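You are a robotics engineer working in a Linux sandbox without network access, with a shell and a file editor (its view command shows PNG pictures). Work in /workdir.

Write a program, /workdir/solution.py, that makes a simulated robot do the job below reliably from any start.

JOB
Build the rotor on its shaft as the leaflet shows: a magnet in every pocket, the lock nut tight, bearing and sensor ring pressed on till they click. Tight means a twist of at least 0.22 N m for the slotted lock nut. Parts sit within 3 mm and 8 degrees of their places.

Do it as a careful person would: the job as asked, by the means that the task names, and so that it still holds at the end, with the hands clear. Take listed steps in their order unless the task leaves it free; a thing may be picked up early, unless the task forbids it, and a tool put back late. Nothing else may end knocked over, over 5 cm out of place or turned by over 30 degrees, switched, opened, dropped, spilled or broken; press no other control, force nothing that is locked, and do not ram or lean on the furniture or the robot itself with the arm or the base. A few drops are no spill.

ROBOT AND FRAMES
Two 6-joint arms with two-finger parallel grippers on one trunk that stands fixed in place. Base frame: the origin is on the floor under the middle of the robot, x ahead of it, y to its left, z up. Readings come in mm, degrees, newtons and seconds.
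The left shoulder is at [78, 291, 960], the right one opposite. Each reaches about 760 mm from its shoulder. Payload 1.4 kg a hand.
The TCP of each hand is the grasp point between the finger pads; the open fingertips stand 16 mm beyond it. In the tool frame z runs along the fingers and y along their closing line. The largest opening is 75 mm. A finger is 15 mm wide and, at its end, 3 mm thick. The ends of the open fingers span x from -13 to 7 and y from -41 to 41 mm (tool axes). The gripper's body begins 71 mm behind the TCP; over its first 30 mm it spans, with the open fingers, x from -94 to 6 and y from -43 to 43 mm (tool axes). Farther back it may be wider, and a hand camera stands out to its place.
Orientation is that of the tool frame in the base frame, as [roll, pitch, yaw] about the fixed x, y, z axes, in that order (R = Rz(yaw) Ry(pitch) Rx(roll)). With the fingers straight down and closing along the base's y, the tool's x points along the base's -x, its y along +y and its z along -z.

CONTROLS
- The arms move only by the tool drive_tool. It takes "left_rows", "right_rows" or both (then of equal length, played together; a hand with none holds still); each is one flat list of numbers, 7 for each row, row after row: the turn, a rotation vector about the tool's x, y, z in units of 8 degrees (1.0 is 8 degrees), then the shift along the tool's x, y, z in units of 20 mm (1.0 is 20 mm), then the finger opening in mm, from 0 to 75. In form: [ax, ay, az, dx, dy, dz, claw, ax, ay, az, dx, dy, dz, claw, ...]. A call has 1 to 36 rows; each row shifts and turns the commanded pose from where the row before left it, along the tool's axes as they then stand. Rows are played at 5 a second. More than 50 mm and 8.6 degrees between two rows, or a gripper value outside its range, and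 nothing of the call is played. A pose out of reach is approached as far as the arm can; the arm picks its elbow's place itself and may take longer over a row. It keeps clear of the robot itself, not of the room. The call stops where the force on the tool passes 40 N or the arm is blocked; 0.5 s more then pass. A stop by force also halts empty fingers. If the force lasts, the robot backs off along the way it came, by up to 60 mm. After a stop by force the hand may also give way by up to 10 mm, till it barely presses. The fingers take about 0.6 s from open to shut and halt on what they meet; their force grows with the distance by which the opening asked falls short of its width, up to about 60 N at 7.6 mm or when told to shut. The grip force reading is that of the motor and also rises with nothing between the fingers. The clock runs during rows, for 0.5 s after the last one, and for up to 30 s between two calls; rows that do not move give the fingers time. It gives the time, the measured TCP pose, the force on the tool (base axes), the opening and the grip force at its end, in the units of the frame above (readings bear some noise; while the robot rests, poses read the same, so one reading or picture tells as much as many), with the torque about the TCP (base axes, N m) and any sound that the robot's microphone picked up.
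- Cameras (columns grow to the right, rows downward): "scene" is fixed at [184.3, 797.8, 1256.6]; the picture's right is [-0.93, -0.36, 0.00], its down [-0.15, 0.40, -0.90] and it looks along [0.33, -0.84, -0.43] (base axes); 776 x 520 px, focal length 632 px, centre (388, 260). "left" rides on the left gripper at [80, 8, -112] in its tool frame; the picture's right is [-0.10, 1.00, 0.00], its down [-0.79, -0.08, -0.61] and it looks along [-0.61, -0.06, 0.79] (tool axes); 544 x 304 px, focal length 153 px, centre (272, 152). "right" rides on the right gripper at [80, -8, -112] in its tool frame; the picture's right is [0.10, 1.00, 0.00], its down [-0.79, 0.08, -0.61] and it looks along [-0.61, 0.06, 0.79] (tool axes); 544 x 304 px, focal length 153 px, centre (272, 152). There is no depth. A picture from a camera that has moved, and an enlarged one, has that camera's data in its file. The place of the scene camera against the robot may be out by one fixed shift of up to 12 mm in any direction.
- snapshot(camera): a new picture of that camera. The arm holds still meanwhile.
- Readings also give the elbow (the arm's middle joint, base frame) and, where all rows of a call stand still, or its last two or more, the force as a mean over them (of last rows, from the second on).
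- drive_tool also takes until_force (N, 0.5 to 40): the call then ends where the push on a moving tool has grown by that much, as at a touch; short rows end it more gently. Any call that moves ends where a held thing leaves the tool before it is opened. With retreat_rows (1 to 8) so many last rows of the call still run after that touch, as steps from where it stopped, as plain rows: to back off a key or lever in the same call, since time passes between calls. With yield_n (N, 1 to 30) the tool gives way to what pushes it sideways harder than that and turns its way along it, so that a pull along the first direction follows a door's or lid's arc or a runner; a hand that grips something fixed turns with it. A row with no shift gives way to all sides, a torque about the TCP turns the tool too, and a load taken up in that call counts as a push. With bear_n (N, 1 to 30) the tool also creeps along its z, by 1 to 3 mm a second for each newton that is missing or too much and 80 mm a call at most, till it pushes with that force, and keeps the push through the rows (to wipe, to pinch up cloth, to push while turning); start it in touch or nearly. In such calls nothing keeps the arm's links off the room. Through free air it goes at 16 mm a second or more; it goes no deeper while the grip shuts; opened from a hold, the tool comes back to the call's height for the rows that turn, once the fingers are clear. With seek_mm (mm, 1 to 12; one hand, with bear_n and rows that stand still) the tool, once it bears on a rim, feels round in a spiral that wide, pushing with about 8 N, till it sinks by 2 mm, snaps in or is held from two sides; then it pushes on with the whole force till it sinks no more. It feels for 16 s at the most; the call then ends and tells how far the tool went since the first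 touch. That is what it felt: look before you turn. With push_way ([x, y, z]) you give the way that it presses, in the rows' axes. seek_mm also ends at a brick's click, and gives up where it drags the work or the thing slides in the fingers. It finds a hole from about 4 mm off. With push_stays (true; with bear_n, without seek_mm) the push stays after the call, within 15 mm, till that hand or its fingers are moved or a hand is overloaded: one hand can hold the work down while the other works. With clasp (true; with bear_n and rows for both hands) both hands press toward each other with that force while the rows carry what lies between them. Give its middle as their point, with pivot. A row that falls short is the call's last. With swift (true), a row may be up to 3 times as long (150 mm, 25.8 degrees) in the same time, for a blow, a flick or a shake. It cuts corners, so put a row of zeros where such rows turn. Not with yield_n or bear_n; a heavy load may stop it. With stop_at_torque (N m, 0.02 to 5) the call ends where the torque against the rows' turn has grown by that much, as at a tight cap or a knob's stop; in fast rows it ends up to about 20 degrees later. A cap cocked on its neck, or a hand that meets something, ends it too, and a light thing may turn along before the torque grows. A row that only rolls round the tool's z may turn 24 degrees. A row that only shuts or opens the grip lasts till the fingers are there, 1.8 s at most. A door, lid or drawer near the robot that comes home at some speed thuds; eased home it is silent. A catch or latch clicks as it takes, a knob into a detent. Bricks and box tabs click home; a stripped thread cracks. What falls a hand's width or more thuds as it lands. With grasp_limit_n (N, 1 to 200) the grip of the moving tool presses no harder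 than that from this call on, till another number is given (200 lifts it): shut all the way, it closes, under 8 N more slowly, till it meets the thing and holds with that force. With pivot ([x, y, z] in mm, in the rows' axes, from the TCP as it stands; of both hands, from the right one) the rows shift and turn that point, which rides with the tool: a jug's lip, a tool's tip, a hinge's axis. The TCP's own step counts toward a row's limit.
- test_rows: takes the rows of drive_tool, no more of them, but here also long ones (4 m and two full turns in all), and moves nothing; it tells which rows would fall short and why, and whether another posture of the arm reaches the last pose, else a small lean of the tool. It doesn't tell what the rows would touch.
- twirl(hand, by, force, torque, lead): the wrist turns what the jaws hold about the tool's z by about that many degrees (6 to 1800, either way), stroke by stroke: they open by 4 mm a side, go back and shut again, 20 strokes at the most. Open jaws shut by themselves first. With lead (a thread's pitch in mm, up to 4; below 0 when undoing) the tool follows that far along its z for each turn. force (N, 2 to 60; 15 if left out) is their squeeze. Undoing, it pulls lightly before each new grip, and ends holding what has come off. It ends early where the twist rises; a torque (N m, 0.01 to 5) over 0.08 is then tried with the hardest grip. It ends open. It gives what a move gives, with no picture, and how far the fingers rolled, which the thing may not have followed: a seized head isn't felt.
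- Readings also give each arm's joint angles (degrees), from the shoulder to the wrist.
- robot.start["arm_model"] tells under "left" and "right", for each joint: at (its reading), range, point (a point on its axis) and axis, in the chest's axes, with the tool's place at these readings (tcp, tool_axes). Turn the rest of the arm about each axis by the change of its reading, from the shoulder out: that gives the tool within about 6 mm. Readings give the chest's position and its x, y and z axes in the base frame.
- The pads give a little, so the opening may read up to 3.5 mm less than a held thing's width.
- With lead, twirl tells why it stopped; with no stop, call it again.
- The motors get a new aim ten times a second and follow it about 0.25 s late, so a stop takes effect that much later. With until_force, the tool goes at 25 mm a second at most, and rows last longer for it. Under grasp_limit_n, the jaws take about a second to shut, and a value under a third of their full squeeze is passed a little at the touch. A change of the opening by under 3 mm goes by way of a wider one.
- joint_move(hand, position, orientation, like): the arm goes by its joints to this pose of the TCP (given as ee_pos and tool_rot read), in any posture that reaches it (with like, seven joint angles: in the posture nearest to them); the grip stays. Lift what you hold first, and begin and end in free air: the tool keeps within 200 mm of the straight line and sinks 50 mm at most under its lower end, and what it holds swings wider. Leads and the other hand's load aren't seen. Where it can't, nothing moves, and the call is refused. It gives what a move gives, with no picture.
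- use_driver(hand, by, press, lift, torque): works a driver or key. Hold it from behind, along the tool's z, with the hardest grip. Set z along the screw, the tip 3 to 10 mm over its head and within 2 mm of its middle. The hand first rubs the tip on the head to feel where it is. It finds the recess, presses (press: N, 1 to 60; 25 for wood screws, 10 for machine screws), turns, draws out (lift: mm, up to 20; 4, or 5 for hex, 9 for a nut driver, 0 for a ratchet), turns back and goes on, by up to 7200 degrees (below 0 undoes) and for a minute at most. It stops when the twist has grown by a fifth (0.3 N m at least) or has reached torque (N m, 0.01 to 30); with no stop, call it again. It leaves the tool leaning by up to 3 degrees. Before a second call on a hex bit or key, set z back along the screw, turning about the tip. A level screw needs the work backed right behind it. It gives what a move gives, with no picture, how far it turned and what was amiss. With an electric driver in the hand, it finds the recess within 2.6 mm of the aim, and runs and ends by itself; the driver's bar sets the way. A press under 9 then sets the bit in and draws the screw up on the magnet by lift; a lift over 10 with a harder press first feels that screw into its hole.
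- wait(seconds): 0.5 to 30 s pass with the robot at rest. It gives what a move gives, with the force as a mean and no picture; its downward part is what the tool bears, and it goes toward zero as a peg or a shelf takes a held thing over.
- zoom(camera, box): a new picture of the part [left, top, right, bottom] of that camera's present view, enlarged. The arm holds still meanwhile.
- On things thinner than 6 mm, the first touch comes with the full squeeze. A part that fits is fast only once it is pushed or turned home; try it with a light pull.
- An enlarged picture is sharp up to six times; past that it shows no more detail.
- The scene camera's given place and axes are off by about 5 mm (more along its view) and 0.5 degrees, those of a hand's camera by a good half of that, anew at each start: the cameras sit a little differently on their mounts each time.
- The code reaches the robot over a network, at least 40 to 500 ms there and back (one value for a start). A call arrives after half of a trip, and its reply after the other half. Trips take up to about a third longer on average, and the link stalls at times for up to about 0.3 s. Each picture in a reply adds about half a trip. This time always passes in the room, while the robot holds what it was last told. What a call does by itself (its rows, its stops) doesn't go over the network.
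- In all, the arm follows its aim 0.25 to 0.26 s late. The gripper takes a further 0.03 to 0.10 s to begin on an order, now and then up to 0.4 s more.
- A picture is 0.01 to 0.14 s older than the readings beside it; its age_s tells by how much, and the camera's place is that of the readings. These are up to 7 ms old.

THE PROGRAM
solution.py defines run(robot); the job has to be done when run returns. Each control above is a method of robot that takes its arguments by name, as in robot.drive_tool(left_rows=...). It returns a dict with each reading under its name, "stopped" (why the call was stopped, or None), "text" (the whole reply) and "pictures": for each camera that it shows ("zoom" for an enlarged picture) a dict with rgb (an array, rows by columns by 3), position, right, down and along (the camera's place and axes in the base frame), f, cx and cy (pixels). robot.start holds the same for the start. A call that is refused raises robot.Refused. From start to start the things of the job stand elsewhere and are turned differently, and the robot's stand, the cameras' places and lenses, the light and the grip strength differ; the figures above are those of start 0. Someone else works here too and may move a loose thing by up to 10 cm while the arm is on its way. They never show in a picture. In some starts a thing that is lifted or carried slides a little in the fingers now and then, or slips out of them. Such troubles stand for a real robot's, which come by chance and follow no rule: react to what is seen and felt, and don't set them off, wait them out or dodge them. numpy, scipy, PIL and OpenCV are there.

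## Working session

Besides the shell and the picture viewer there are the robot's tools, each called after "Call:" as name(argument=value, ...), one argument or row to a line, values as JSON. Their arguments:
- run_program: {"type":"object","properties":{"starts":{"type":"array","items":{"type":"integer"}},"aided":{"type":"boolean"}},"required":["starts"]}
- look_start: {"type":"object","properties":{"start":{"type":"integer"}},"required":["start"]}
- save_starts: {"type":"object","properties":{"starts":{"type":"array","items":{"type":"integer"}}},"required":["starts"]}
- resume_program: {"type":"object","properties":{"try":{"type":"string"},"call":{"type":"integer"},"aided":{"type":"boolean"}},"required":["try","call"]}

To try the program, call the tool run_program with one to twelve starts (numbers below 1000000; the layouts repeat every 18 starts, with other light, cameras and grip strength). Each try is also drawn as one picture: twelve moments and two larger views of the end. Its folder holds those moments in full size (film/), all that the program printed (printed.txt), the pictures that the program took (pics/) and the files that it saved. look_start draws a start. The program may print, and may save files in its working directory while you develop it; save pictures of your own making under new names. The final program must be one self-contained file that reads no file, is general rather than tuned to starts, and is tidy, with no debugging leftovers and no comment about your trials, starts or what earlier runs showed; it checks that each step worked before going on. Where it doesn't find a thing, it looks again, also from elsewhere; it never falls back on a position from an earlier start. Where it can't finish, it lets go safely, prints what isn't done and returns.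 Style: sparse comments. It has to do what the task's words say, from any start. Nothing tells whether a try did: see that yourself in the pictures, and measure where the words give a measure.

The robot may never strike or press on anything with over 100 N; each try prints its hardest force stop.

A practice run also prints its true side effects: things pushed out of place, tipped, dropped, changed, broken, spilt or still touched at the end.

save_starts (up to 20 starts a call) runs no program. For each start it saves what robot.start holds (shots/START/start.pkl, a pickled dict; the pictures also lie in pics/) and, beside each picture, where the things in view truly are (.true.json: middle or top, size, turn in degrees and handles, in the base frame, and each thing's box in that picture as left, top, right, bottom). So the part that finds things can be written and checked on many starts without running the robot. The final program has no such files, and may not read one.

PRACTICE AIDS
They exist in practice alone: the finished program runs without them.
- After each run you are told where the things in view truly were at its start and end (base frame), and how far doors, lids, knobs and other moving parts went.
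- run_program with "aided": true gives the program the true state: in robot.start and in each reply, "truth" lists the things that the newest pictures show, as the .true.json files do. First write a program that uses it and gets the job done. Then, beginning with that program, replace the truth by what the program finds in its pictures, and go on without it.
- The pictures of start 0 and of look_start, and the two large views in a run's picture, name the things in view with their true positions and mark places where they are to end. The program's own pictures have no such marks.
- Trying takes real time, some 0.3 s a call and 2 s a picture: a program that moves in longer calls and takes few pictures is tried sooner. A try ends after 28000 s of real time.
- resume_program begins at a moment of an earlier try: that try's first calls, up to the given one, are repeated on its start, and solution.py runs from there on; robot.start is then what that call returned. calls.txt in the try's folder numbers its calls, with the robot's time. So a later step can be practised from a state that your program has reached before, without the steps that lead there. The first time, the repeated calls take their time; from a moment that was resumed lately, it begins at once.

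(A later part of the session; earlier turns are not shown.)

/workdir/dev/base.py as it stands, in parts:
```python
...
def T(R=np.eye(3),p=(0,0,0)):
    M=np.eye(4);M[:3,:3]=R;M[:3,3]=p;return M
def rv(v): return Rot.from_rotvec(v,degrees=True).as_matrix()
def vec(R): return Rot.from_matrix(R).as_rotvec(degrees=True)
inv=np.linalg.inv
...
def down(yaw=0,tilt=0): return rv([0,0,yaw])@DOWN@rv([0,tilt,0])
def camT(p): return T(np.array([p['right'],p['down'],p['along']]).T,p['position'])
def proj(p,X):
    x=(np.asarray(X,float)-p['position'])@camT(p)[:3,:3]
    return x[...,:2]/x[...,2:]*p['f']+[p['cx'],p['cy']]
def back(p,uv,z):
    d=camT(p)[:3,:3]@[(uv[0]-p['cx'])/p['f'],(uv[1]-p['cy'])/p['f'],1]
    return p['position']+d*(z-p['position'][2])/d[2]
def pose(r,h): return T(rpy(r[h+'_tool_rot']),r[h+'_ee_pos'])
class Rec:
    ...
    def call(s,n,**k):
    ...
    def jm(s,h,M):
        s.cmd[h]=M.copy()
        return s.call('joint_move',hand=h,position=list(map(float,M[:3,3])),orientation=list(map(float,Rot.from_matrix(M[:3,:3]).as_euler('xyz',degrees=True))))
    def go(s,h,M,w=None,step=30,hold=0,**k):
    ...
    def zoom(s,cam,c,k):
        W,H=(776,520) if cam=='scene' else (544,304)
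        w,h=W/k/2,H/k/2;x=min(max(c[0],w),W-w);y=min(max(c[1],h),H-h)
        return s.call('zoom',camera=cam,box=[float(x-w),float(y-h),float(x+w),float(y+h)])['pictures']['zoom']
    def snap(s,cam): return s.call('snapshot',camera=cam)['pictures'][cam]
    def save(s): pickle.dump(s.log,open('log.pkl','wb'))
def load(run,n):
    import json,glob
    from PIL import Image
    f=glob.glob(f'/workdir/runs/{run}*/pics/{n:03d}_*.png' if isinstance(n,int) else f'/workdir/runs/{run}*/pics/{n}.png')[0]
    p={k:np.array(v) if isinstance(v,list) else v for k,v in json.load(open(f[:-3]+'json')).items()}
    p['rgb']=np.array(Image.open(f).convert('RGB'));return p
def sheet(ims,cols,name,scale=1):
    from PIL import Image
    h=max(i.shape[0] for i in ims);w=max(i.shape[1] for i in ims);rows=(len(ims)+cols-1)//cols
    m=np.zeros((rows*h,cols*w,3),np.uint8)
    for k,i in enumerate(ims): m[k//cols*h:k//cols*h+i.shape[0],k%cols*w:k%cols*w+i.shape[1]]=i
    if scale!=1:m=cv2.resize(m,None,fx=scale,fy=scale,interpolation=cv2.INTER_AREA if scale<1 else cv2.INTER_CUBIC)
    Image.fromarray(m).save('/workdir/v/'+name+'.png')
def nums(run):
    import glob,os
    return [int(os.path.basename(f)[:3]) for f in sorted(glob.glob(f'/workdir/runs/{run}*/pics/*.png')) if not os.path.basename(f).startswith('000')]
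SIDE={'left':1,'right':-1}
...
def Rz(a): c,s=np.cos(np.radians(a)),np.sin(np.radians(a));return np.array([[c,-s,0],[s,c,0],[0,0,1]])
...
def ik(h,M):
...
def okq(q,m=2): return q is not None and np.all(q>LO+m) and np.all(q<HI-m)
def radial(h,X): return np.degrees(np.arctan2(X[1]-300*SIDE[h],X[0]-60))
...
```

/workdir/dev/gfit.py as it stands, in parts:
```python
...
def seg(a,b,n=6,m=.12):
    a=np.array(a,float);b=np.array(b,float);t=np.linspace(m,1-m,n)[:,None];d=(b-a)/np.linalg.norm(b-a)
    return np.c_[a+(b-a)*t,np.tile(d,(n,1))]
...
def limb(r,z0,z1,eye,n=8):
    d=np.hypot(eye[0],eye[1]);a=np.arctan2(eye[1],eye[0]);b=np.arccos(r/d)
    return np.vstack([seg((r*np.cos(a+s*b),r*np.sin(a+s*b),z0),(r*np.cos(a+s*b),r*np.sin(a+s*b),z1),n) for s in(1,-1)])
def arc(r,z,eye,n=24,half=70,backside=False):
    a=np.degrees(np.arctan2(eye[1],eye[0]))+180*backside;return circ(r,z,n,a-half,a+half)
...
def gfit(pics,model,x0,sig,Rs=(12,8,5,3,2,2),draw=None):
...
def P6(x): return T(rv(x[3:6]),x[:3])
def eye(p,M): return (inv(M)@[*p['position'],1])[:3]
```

View /workdir/v/a.png

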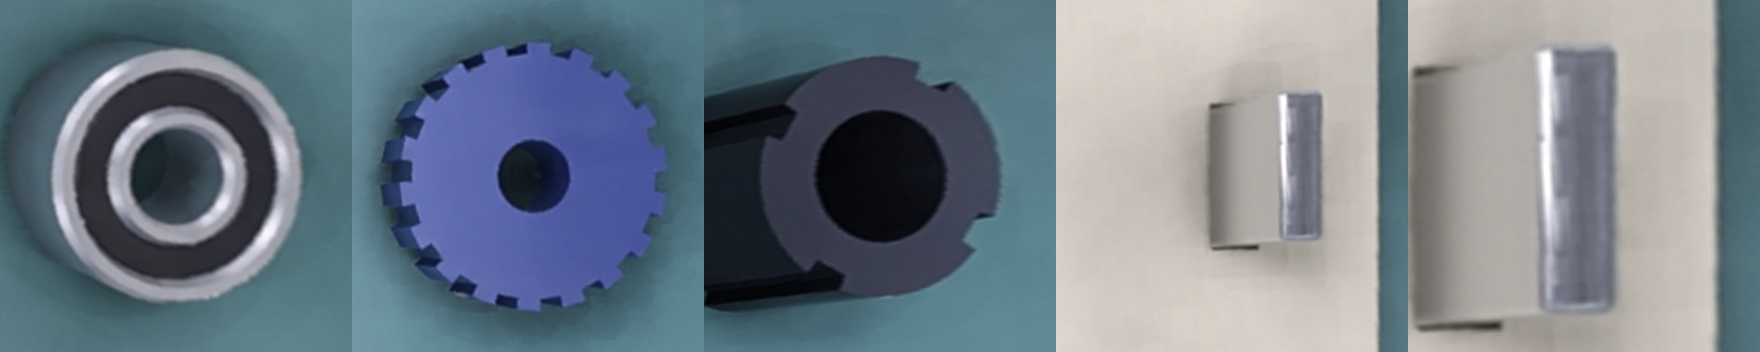

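```bash
cd /workdir/dev
cat > g5.py <<'EOF'
from gfit import *
def sh(E,c): E=E.copy();E[:,:3]+=c;return E
def cyl(r,z0,z1,e,n=8): return np.vstack([arc(r,z0,e,n,65),limb(r,z0,z1,e,2),arc(r,z1,e,n,65,True)])
L=pickle.load(open('/workdir/runs/007_start0/log.pkl','rb'))
Z=[e for n,k,e in L if n=='zoom'];n=nums('007')[1:]
x=None;out=[]
F=T(Rz(135),[479,101,754])
for i,e in zip(n,Z):
    p=load('007',i)
    def model(x,_):
        M=P6(x[:6]);e=eye(p,M)
        E=[arc(56,0,e,60,140),arc(56,-13.8,e,12,50),arc(21.7,0,e,10,70),limb(21.7,0,24,e,4),arc(14,31.8,e,10,70),limb(7.5,104,115,e,4),limb(5.8,118,126,e,4),limb(4.35,129,137,e,4),limb(8.7,45,92,e,10)[10:]]
        for k in (0,1,3):
            c=Rz(90*k)@[44,0,0];E.append(sh(cyl(3.9,0,3.7,e-c,4),c))
        return M,np.vstack(E)
    if x is None:
        uv=np.array([(393,147),(425,216),(308,178),(367,372)])/1.5;X=np.array([(44,0,2),(0,-44,2),(0,44,2),(0,0,138)])
        x=least_squares(lambda x:(proj(p,X@rv(x[3:]).T+x[:3])-uv).ravel(),[479,101,754,0,0,128]).x
    x=gfit([p],model,x,np.full(6,20),Rs=(6,4,3,2,2))
    Tt=F@inv(P6(x))@pose(e['last'],'left');q=ik('left',pose(e['last'],'left'))
    out.append(np.r_[q-ik('left',e['cmd']['left']),ik('left',Tt)-q,x[:3],vec(P6(x)[:3,:3]@F[:3,:3].T)])
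out=np.array(out);out[:,6:]-=out[:,6:].mean(0)
for o in out[::1]: print(' '.join('%5.2f'%a for a in o[:6]),'|',' '.join('%5.2f'%a for a in o[6:12]),'|',' '.join('%5.2f'%a for a in o[12:]))
EOF
python3 g5.py | grep -v "med res"
```

```text
-0.48 -0.27  0.05  0.52 -0.61  0.33 | -0.16 -0.01 -0.00  0.15 -0.08  0.07 |  1.97  0.38 -0.01 -0.03 -0.17  0.09
-0.27 -0.76  0.66 -0.00 -0.91 -0.08 | -0.16 -0.01  0.04  0.01 -0.05  0.01 |  0.93  0.90  0.24 -0.01 -0.08  0.15
-0.55 -1.07  0.99 -0.31 -0.91 -0.50 | -0.17  0.05 -0.08  0.04 -0.17  0.10 |  0.47  1.94 -0.01  0.12 -0.05  0.08
-0.50 -1.49  1.43 -0.72 -0.81 -0.85 | -0.24  0.10 -0.30  0.22 -0.06 -0.01 | -0.24  2.37 -0.54  0.04  0.03  0.25
-0.46 -1.35  1.30 -0.82 -0.93 -0.69 | -0.27 -0.16  0.13 -0.26 -0.17 -0.11 | -0.98  4.07 -0.83  0.26  0.30  0.39
-0.36 -1.60  1.69 -1.15 -0.93 -0.89 | -0.18 -0.07 -0.01 -0.14 -0.26  0.14 | -1.92  3.91 -0.71  0.30  0.24  0.07
-0.02 -1.18  1.16 -0.72 -0.34 -0.23 | -0.11 -0.12  0.13 -0.19 -0.08  0.09 | -2.31  2.45 -0.31  0.14  0.31  0.04
 0.19 -0.81  0.73 -0.27 -0.04  0.16 |  0.10 -0.03 -0.06 -0.13 -0.02  0.07 | -3.73  1.01 -0.45  0.09  0.35 -0.14
 0.44 -0.42  0.23  0.14  0.37  0.51 |  0.24 -0.03 -0.07  0.07  0.02  0.08 | -3.31 -0.73 -0.33 -0.01  0.20 -0.29
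 0.54 -0.07 -0.09  0.40  0.67  0.80 |  0.27 -0.11  0.19 -0.14  0.13  0.08 | -3.25 -1.68  0.19 -0.08  0.28 -0.32
 0.44  0.44 -0.69  0.87  0.58  0.61 |  0.25 -0.02  0.03  0.07  0.15 -0.04 | -2.00 -2.18  0.19 -0.19  0.11 -0.19
 0.34  0.85 -1.00  0.86  0.69  0.91 |  0.24  0.13 -0.16  0.35  0.16  0.01 | -0.56 -2.73  0.54 -0.28 -0.13 -0.23
 0.33  1.09 -0.52  0.63  0.79  0.82 |  0.22  0.10 -0.11  0.20  0.25  0.18 | -1.17 -3.17  0.41 -0.33  0.02 -0.38
 0.45  1.44 -0.73  0.70  0.80  0.70 |  0.18  0.02  0.13  0.06  0.26  0.31 | -0.18 -3.50  0.87 -0.35 -0.03 -0.48
 0.42  1.83 -1.03  1.00  0.80  0.93 |  0.23  0.04  0.07  0.12  0.31  0.07 |  0.16 -4.27  0.75 -0.43 -0.07 -0.28
 0.59  2.05 -1.29  1.16  0.61  0.66 |  0.27  0.08  0.02  0.19  0.30  0.11 |  0.77 -4.88  0.93 -0.45 -0.20 -0.38
 0.28  2.02 -1.29  1.20  0.80  0.77 |  0.25 -0.01  0.22  0.02  0.20  0.23 |  1.71 -4.83  0.97 -0.29 -0.22 -0.49
 0.55  2.11 -1.25  1.10  0.59  0.70 |  0.37  0.19 -0.01  0.17  0.15  0.01 |  2.01 -5.38  1.56 -0.30 -0.45 -0.41
 0.12  1.37 -0.64  0.52  0.28  0.22 |  0.20  0.02  0.10  0.09  0.15 -0.07 |  2.54 -3.93  0.70 -0.19 -0.32 -0.16
-0.09  1.02 -0.31  0.23 -0.02 -0.16 | -0.07  0.06  0.07 -0.00  0.08 -0.06 |  3.17 -1.36  0.71 -0.09 -0.27  0.09
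-0.33  0.64  0.13 -0.12 -0.42 -0.62 | -0.08  0.01  0.02  0.04 -0.02 -0.11 |  3.18 -0.65  0.07  0.01 -0.27  0.16
-0.26  0.27  0.47 -0.40 -0.71 -0.89 | -0.11  0.05 -0.08  0.04 -0.05 -0.14 |  2.55  0.30 -0.07  0.06 -0.23  0.21
-0.40 -0.18  0.60 -0.39 -0.81 -0.85 | -0.22  0.00  0.01 -0.14 -0.11 -0.10 |  2.25  1.79 -0.18  0.19 -0.11  0.29
-0.40 -0.53  0.86 -0.52 -0.80 -0.75 | -0.19  0.07 -0.21  0.12 -0.12 -0.06 |  1.79  1.64 -0.53  0.15 -0.16  0.23
-0.37 -0.94  1.33 -0.99 -0.80 -0.88 | -0.11 -0.07  0.09 -0.19 -0.11 -0.10 |  0.75  1.66 -0.27  0.24  0.00  0.19
-0.32 -0.93  0.65 -0.63 -0.90 -0.83 | -0.15 -0.19  0.14 -0.29 -0.10 -0.06 | -0.23  2.62 -1.08  0.31  0.19  0.19
-0.37 -1.23  1.08 -0.85 -0.90 -0.98 | -0.19 -0.05 -0.06 -0.10 -0.13 -0.04 | -0.31  2.99 -0.79  0.26  0.12  0.22
-0.52 -1.23  1.17 -1.03 -0.81 -0.73 | -0.12  0.06 -0.21 -0.00 -0.24 -0.14 | -0.76  3.44 -0.72  0.32  0.08  0.26
-0.27 -1.01  0.94 -0.81 -0.93 -0.68 | -0.09  0.03 -0.18 -0.03 -0.27 -0.31 | -1.42  3.78 -0.78  0.30  0.14  0.41
-0.60 -1.35  1.29 -1.18 -0.74 -0.55 | -0.20 -0.13  0.16 -0.34 -0.12 -0.21 | -1.90  4.05 -0.49  0.25  0.39  0.43
```

```bash
cd /workdir
cat > solution.py <<'EOF'
import sys,os,time;sys.path.insert(0,'/workdir/dev')
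from base import *
def run(robot):
    t0=time.time()
    R=Rec(robot);F=np.array([479,-3,800.])
    R.jm('left',T(down(-20,-10),[330,120,960]))
    R.jm('right',T(down(85,-45),[330,-5,930]))
    for w in (75,20):
        R.go('left',R.cmd['left'],w=w,hold=2)
        s=R.snap('right');R.zoom('right',proj(s,[335,120,985]),3)
        s=R.snap('left');R.zoom('left',(272,150),3)
    R.go('left',R.cmd['left'],w=0,hold=2);R.zoom('left',(265,145),6)
    R.go('left',R.cmd['left'],w=75,hold=2)
    for w in (75,20):
        R.go('right',R.cmd['right'],w=w,hold=2);R.zoom('right',(272,150),3)
    R.go('right',R.cmd['right'],w=75,hold=2)
    rng=np.random.default_rng(1)
    for h,o in (('left','right'),('right','left')):
        R.jm(o,T(down(0,-10),[300,400*SIDE[o],960]))
        for psi in (0,40,80,105,60,20,-20,-60,-105,-80,-40,0,30,-30):
            for _ in range(300):
                y=radial(h,F)+psi;lean=rng.uniform(0,40)
                M=T(down(y,-lean),F+[0,0,rng.uniform(115,150)]);d=rng.uniform(-10,15)-lean*2.6
                M[:3,3]+=Rz(y)@[d,rng.uniform(-10,10),0]
                if okq(ik(h,M),3):break
            else: continue
            R.jm(h,M);R.zoom(h,proj(dict(zip(('right','down','along'),(M[:3,:3]@np.array([[-.1*SIDE[h],1,0],[-.79,-.08*SIDE[h],-.61],[-.61,-.06*SIDE[h],.79]]).T).T),position=(M@[80,8*SIDE[h],-112,1])[:3],f=153.3,cx=272,cy=152),F),2)
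    R.save();print(time.time()-t0)
EOF
```

```text
(no output)
```

Call:
run_program(
  starts=[1],
)

```text
start 1: the program ran to its end; ended at 54 s after 62 calls; force stops 0; side effects: none; picture: runs/009_start1/film.png
truly, at the start (base frame, mm): balance disc middle [519.0, 290.0, 744.0], turned 81.0 degrees; lamination stack middle [505.0, 190.0, 753.0], turned 72.0 degrees; magnet blank middle [303.0, 133.0, 756.0], turned 19.0 degrees; magnet blank middle [318.0, 87.0, 756.0], turned 19.0 degrees; magnet blank middle [334.0, 42.0, 756.0], turned 19.0 degrees; magnet blank middle [348.0, 148.0, 756.0], turned 19.0 degrees; magnet blank middle [364.0, 103.0, 756.0], turned 19.0 degrees; magnet blank middle [380.0, 58.0, 756.0], turned 19.0 degrees; lamination stack middle [491.0, -112.0, 753.0], turned -104.0 degrees; magnet blank middle [447.0, -202.0, 756.0], turned 3.0 degrees; magnet blank middle [449.0, -250.0, 756.0], turned 3.0 degrees; magnet blank middle [451.0, -298.0, 756.0], turned 3.0 degrees; magnet blank middle [494.0, -200.0, 756.0], turned 3.0 degrees; magnet blank middle [497.0, -248.0, 756.0], turned 3.0 degrees; magnet blank middle [499.0, -296.0, 756.0], turned 3.0 degrees; balance disc middle [328.0, -216.0, 744.0], turned 120.0 degrees
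truly, at the end (base frame, mm): balance disc middle [519.0, 290.0, 744.0], turned 81.0 degrees; lamination stack middle [505.0, 190.0, 753.0], turned 72.0 degrees; magnet blank middle [303.0, 133.0, 756.0], turned 19.0 degrees; magnet blank middle [318.0, 87.0, 756.0], turned 19.0 degrees; magnet blank middle [334.0, 42.0, 756.0], turned 19.0 degrees; magnet blank middle [348.0, 148.0, 756.0], turned 19.0 degrees; magnet blank middle [364.0, 103.0, 756.0], turned 19.0 degrees; magnet blank middle [380.0, 58.0, 756.0], turned 19.0 degrees; lamination stack middle [491.0, -112.0, 753.0], turned -104.0 degrees; magnet blank middle [447.0, -202.0, 756.0], turned 3.0 degrees; magnet blank middle [449.0, -250.0, 756.0], turned 3.0 degrees; magnet blank middle [451.0, -298.0, 756.0], turned 3.0 degrees; magnet blank middle [494.0, -200.0, 756.0], turned 3.0 degrees; magnet blank middle [497.0, -248.0, 756.0], turned 3.0 degrees; magnet blank middle [499.0, -296.0, 756.0], turned 3.0 degrees; balance disc middle [328.0, -216.0, 744.0], turned 120.0 degrees
59.22058081626892
```

```bash
cd /workdir; rm v/a.png; python3 -c "
import sys;sys.path.insert(0,'dev')
from base import *
import glob
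z=[int(f.split('/')[-1][:3]) for f in sorted(glob.glob('runs/009*/pics/*zoom.png'))];print(z)
sheet([load('009',i)['rgb'] for i in z[:6]],3,'a',1.1)
"
```

```text
[5, 7, 11, 13, 15, 19, 21, 26, 28, 30, 33, 35, 37, 39, 42, 44, 46, 50, 52, 55, 57, 59, 61, 64, 66, 68, 70]
```

View /workdir/v/a.png

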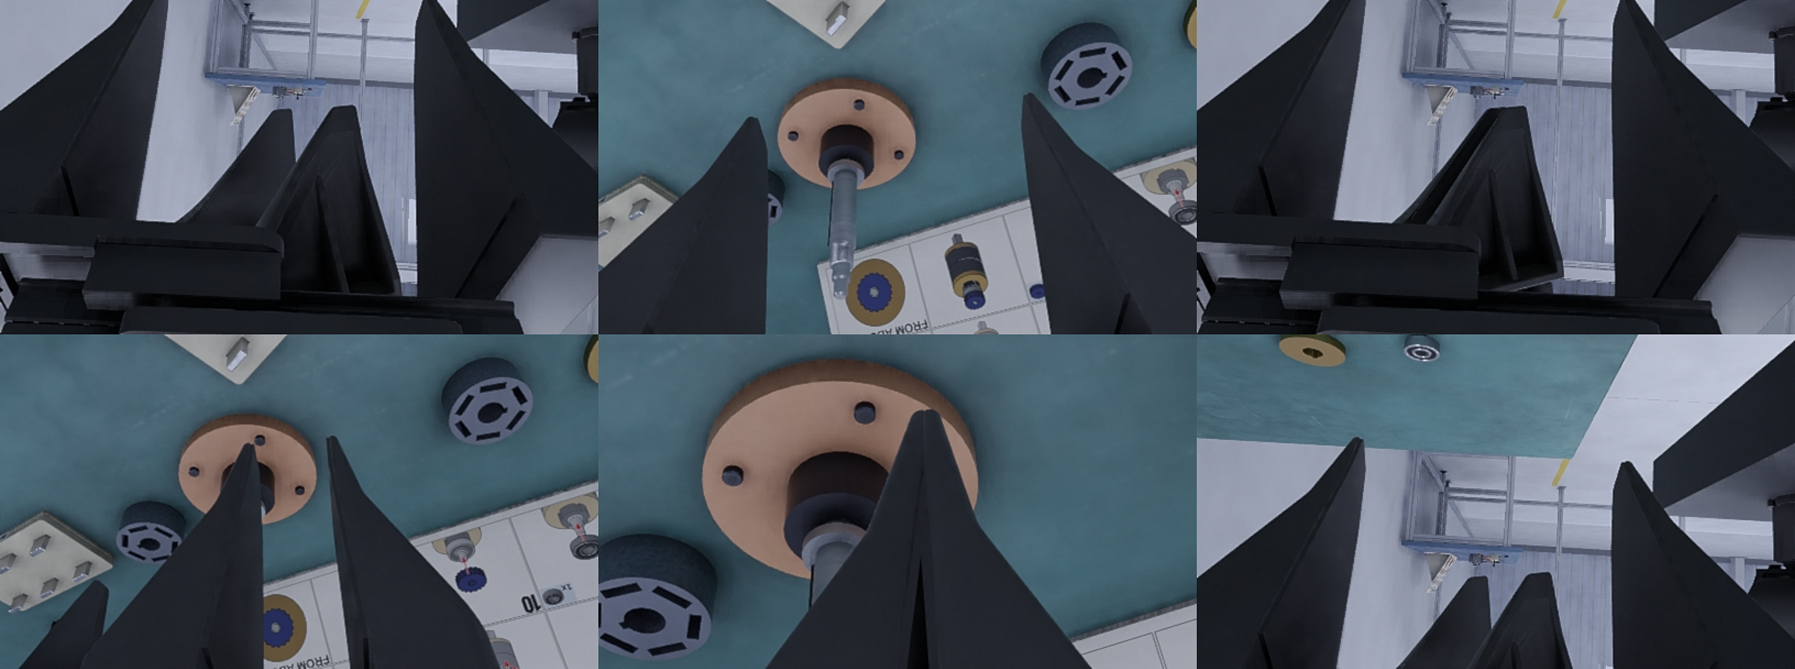

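```bash
cd /workdir/dev; rm ../v/a.png; cat > g6.py <<'EOF'
from gfit import *
L=pickle.load(open('/workdir/runs/009_start1/log.pkl','rb'))
Z=[e for n,k,e in L if n=='zoom'];N=[5,7,11,13,15,19,21]
out=[]
for j,w in ((0,37.5),(2,10)):
    p=load('009',N[j]);M=pose(Z[j]['last'],'left');S=6
    a,b=np.meshgrid(np.arange(-60*S,25*S)/S,np.arange(-70*S,30*S)/S)
    u=proj(p,np.dstack([a,0*a-w-2,b])@M[:3,:3].T+M[:3,3])-.5
    im=cv2.remap(p['rgb'],u[...,0].astype('f'),u[...,1].astype('f'),cv2.INTER_CUBIC)
    im=(255*(im/255)**.5).astype(np.uint8)
    for z in range(-70,30,10): cv2.line(im,(0,(z+70)*S),(900,(z+70)*S),(255,0,0));cv2.putText(im,str(z),(0,(z+70)*S-2),0,.4,(255,255,0))
    for x in range(-60,25,10): cv2.line(im,((x+60)*S,0),((x+60)*S,900),(255,0,0));cv2.putText(im,str(x),((x+60)*S,595),0,.4,(255,255,0))
    out.append(im)
p=load('009',13);M=pose(Z[3]['last'],'left');S=6
a,b=np.meshgrid(np.arange(-45*S,40*S)/S,np.arange(-70*S,30*S)/S)
u=proj(p,np.dstack([0*a+5,a,b])@M[:3,:3].T+M[:3,3])-.5
im=cv2.remap(p['rgb'],u[...,0].astype('f'),u[...,1].astype('f'),cv2.INTER_CUBIC);im=(255*(im/255)**.5).astype(np.uint8)
for z in range(-70,30,10): cv2.line(im,(0,(z+70)*S),(900,(z+70)*S),(255,0,0));cv2.putText(im,str(z),(0,(z+70)*S-2),0,.4,(255,255,0))
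for x in range(-40,40,10): cv2.line(im,((x+45)*S,0),((x+45)*S,900),(255,0,0));cv2.putText(im,str(x),((x+45)*S,595),0,.4,(255,255,0))
out.append(im);sheet(out,3,'a')
def tips(p,M,w):
    g=cv2.GaussianBlur(p['rgb'][...,1].astype('f'),(0,0),.7);r=[]
    for s in(-1,1):
        c=proj(p,(M@[2,s*(w/2+1),16,1])[:3]);x0,y0=int(c[0])-25,int(c[1])-25;sub=g[y0:y0+50,x0:x0+50]
        t=(np.percentile(sub,3)+np.median(sub[:8]))/2;m=cv2.resize(sub,None,fx=4,fy=4,interpolation=cv2.INTER_CUBIC)<t
        ys,xs=np.nonzero(m);top=ys.min();r.append((x0+(xs[ys<top+8].mean()+.5)/4,y0+top/4))
    C=inv(M)@camT(p);d=[C[:3,:3]@[(u-p['cx'])/p['f'],(v-p['cy'])/p['f'],1] for u,v in r]
    return C,d
for j,h in ((1,'left'),(3,'left'),(5,'right'),(6,'right')):
    p=load('009',N[j]);M=pose(Z[j]['last'],h);w=Z[j]['last'][h+'_gripper_width'];C,d=tips(p,M,w)
    d=[a/np.hypot(a[0],a[2]) for a in d];print(h,w,C[:3,3],vec(C[:3,:3]),d,[C[:3,3]+(d[0]+d[1])/2*(w+k)/(d[1][1]-d[0][1]) for k in (1,2,3)])
for s in range(0,18,3):
    st=pickle.load(open(f'/workdir/shots/{s}/start.pkl','rb'))
    for h in SIDE: C=inv(pose(st,h))@camT(st['pictures'][h]);print(s,h,C[:3,3],vec(C[:3,:3]))
EOF
python3 g6.py
```

```text
left 74.8 [  80.41    7.7  -111.5 ] [-28.5  -31.34  91.79] [array([-0.48, -0.26,  0.88]), array([-0.48,  0.24,  0.88])] [array([ 6.72,  5.92, 23.2 ]), array([ 5.74,  5.9 , 24.98]), array([ 4.77,  5.87, 26.75])]
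left 20.4 [  80.11    7.82 -111.64] [-28.43 -31.32  91.86] [array([-0.48, -0.08,  0.88]), array([-0.49,  0.  ,  0.87])] [array([-50.37,  -2.12, 123.17]), array([-56.46,  -2.59, 134.14]), array([-62.56,  -3.05, 145.11])]
right 74.9 [  81.11   -7.91 -111.56] [-30.62 -27.76  81.13] [array([-0.51, -0.22,  0.86]), array([-0.52,  0.31,  0.86])] [array([ 7.75, -1.28, 10.2 ]), array([ 6.78, -1.2 , 11.81]), array([ 5.82, -1.11, 13.41])]
right 19.9 [  80.76   -7.91 -111.74] [-30.54 -27.75  81.1 ] [array([-0.51, -0.03,  0.86]), array([-0.52,  0.13,  0.86])] [array([13.32, -1.84,  0.51]), array([10.09, -1.55,  5.88]), array([ 6.87, -1.26, 11.25])]
0 left [  79.78    7.62 -111.51] [-28.52 -31.33  91.75]
0 right [  79.68   -6.9  -111.18] [-30.56 -27.7   81.08]
3 left [  79.82    7.73 -111.44] [-28.47 -31.41  91.69]
3 right [  80.4    -7.17 -111.03] [-30.63 -27.74  81.01]
6 left [  79.39    7.5  -110.82] [-28.51 -31.38  91.7 ]
6 right [  79.43   -7.27 -111.09] [-30.55 -27.72  81.1 ]
9 left [  80.19    7.78 -111.58] [-28.49 -31.42  91.84]
9 right [  79.47   -7.8  -110.95] [-30.59 -27.85  81.14]
12 left [  80.09    8.53 -111.68] [-28.44 -31.34  91.82]
12 right [  79.98   -8.66 -110.97] [-30.55 -27.77  81.17]
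15 left [  80.32    8.36 -111.38] [-28.35 -31.42  91.85]
15 right [  80.18   -8.76 -110.91] [-30.51 -27.69  81.19]
```

View /workdir/v/a.png

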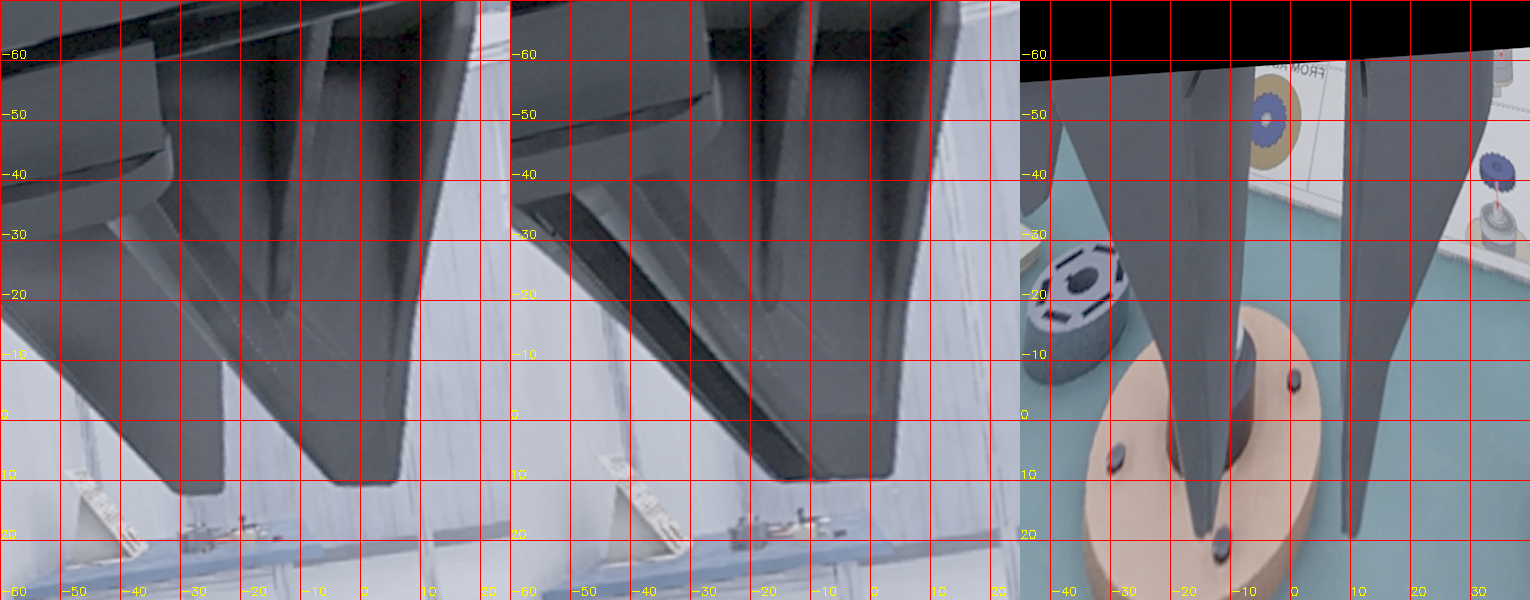

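```bash
cd /workdir/dev
cat > g7.py <<'EOF'
from gfit import *
import json
for z in (757,777,860,915):
  for psi in (0,30,60,90):
    r=[]
    for t in (10,20,30,40,45,50,60):
        r.append(max([r for r in range(300,900,5) if okq(ik('left',T(down(psi,-t),[60+r,300,z])),3) and ik('left',T(down(psi,-t),[60+r,300,z]))[2]>25],default=0))
    print(z,psi,r)
p=pickle.load(open('/workdir/shots/16/start.pkl','rb'))['pictures']['scene'];k=776/620.67
uv=(np.array([(786,1020),(966,980),(954,851),(744,891)])-(620.67,832))*k
def f(x):
    W,H,t=x[3:];X=np.array([(0,W/2,0),(0,-W/2,0),(H*np.sin(np.radians(t)),-W/2,H*np.cos(np.radians(t))),(H*np.sin(np.radians(t)),W/2,H*np.cos(np.radians(t)))])
    return (proj(p,X@Rz(x[2]).T+[x[0],x[1],742])-uv).ravel()
r=least_squares(f,[700,100,0,400,300,30]);print(r.x,r.fun)
p=pickle.load(open('/workdir/shots/9/start.pkl','rb'))['pictures']['scene']
uv=(np.array([(337,103),(453,221),(545,125)])-(0,0))*k
print([back(p,u,742) for u in uv[:2]])
p=pickle.load(open('/workdir/shots/0/start.pkl','rb'))['pictures']['scene']
print([back(p,u,741) for u in ((135,476),(298,307),(3,439),(78,400))])
S={}
for s in range(18):
  st=pickle.load(open(f'/workdir/shots/{s}/start.pkl','rb'))
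  for c in ('scene','left','right'):
    im=st['pictures'][c]['rgb'].astype('f')+2;L=np.log(im);F=np.dstack([L[...,0]-L[...,1],L[...,2]-L[...,1],L[...,1]])
    m=(F[...,0]<-.18)&(F[...,1]<.25)
    if m.sum()>500:S.setdefault(c!='scene',[]).append(np.r_[np.median(F[m],0),np.median(im[m],0)])
for k,v in S.items(): print(k,np.min(v,0),np.median(v,0),np.max(v,0))
EOF
python3 g7.py
```

```text
757 0 [530, 570, 615, 650, 670, 685, 715]
757 30 [530, 565, 600, 635, 650, 665, 695]
757 60 [530, 550, 570, 585, 595, 605, 620]
757 90 [530, 530, 525, 515, 510, 505, 0]
777 0 [525, 570, 610, 650, 670, 685, 715]
777 30 [525, 565, 600, 635, 650, 665, 695]
777 60 [525, 550, 570, 585, 595, 605, 620]
777 90 [530, 525, 525, 515, 510, 500, 0]
860 0 [510, 550, 595, 640, 660, 680, 715]
860 30 [510, 545, 585, 620, 640, 660, 690]
860 60 [510, 530, 550, 570, 580, 590, 610]
860 90 [510, 505, 500, 490, 480, 470, 0]
915 0 [490, 535, 580, 625, 645, 665, 705]
915 30 [490, 525, 565, 605, 625, 645, 680]
915 60 [485, 510, 535, 555, 565, 575, 600]
915 90 [475, 470, 465, 450, 435, 415, 0]
[719.46 122.22  -0.45 422.64 305.08  29.38] [ 0.13 -0.57  0.3   0.49 -0.23 -0.3  -0.15  0.37]
[array([646.56, 322.1 , 742.  ]), array([675.42, -99.69, 742.  ])]
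[array([639.45, 403.34, 741.  ]), array([654.68,   0.53, 741.  ]), array([828.94, 412.44, 741.  ]), array([803.19, 322.39, 741.  ])]
False [-0.42  0.    4.49 63.   89.   94.  ] [ -0.33   0.08   4.72  79.5  112.   124.  ] [ -0.24   0.17   5.   116.   149.   162.  ]
True [-0.44 -0.01  4.38 58.   80.   91.  ] [ -0.32   0.09   4.7   80.5  110.   119.5 ] [ -0.24   0.15   5.06 112.   157.   174.  ]
```

```bash
cd /workdir/dev; rm -f ../v/a.png
cat > g8.py <<'EOF'
from gfit import *
MOUNT={'left':T(rv([-28.47,-31.37,91.78]),[80,8,-111.3]),'right':T(rv([-30.56,-27.75,81.12]),[80,-8,-111.3])}
data=[]
def add(run,n,h,g):
    L=pickle.load(open(__import__('glob').glob(f'/workdir/runs/{run}*/log.pkl')[0],'rb'))
    Z=[e for nn,k,e in L if nn in('zoom','snapshot')];e=Z[nums(run).index(n)]
    p=load(run,n);C=MOUNT[h];p.update(position=C[:3,3],right=C[:3,0],down=C[:3,1],along=C[:3,2]);data.append((p,e['last'][h+'_gripper_width'],g))
add('009',7,'left',0);add('009',13,'left',0);add('009',19,'right',1);add('009',21,'right',1);add('005',9,'left',2);add('005',12,'left',2);add('008',10,'left',2);add('008',55,'right',3);add('008',56,'right',3)
def model(x,i):
    p,w,g=data[i];M=P6(x[6*g:6*g+6]);xb,sl,t0,t1,zk,t2,d0,d1=x[24:];E=[]
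    for s in(-1,1):
        Y=lambda d:s*(w/2+d)
        E+=[seg((6.5,Y(t0),16),(6.5,Y(t1),zk),10),seg((6.5,Y(t1),zk),(6.5,Y(t2),-35),6),seg((6.5,Y(0.6),16),(6.5,Y(t0-.3),16),3,.1)]
        if w>60: E+=[seg((6.5,Y(d0),16),(xb,Y(d0),16),5,.25),seg((xb,Y(d0),16),(xb-sl*30,Y(d1),-14),10)]
    return M,np.vstack(E)
x0=np.r_[np.zeros(24),-5.5,.83,2.5,7.5,-11,16,0,0]
for g,(i,uv) in enumerate(((0,(np.array([752-598,118])+[1030-598,95])/2.2),(2,(np.array([1358-1197,438-334])+[1626-1197,462-334])/2.2),(6,(np.array([726-598,199])+[1075-598,167])/2.2),(7,(np.array([1382-1197,1132-1003])+[1638-1197,1155-1003])/2.2))):
    p=data[i][0];r=least_squares(lambda t:np.r_[proj(p,np.array([6.5,0,16])+t)-uv,t*.01],np.zeros(3));x0[6*g:6*g+3]=r.x
pics=[d[0] for d in data]
sg=np.tile([20,20,20,.05,.05,.05],4)
x=gfit(pics,model,x0,np.r_[sg,np.full(8,.02)],Rs=(12,8,6,4))
x=gfit(pics,model,x,np.r_[sg,np.full(8,3)],Rs=(4,4,3,2,2),draw='a');print(x[:24].reshape(4,6),x[24:])
from PIL import Image
im=np.array(Image.open('/workdir/v/a.png'));h=im.shape[0]//5;w=im.shape[1]//2
sheet([im[100:h,:w],im[3*h+100:4*h,:w]],2,'a')
EOF
python3 g8.py
```

```text
med res 0.131
med res 0.112
[[ 2.43 -1.63 -3.47 -0.04 -0.07 -0.  ]
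 [-2.38 -1.   -1.17  0.08 -0.31  0.25]
 [-4.14 -1.18  1.42  0.3  -0.29 -0.11]
 [-3.59  1.38  5.81 -0.34 -0.39 -0.11]] [ -5.85   0.88   2.82   7.62 -11.26  17.45   0.07   1.02]
```

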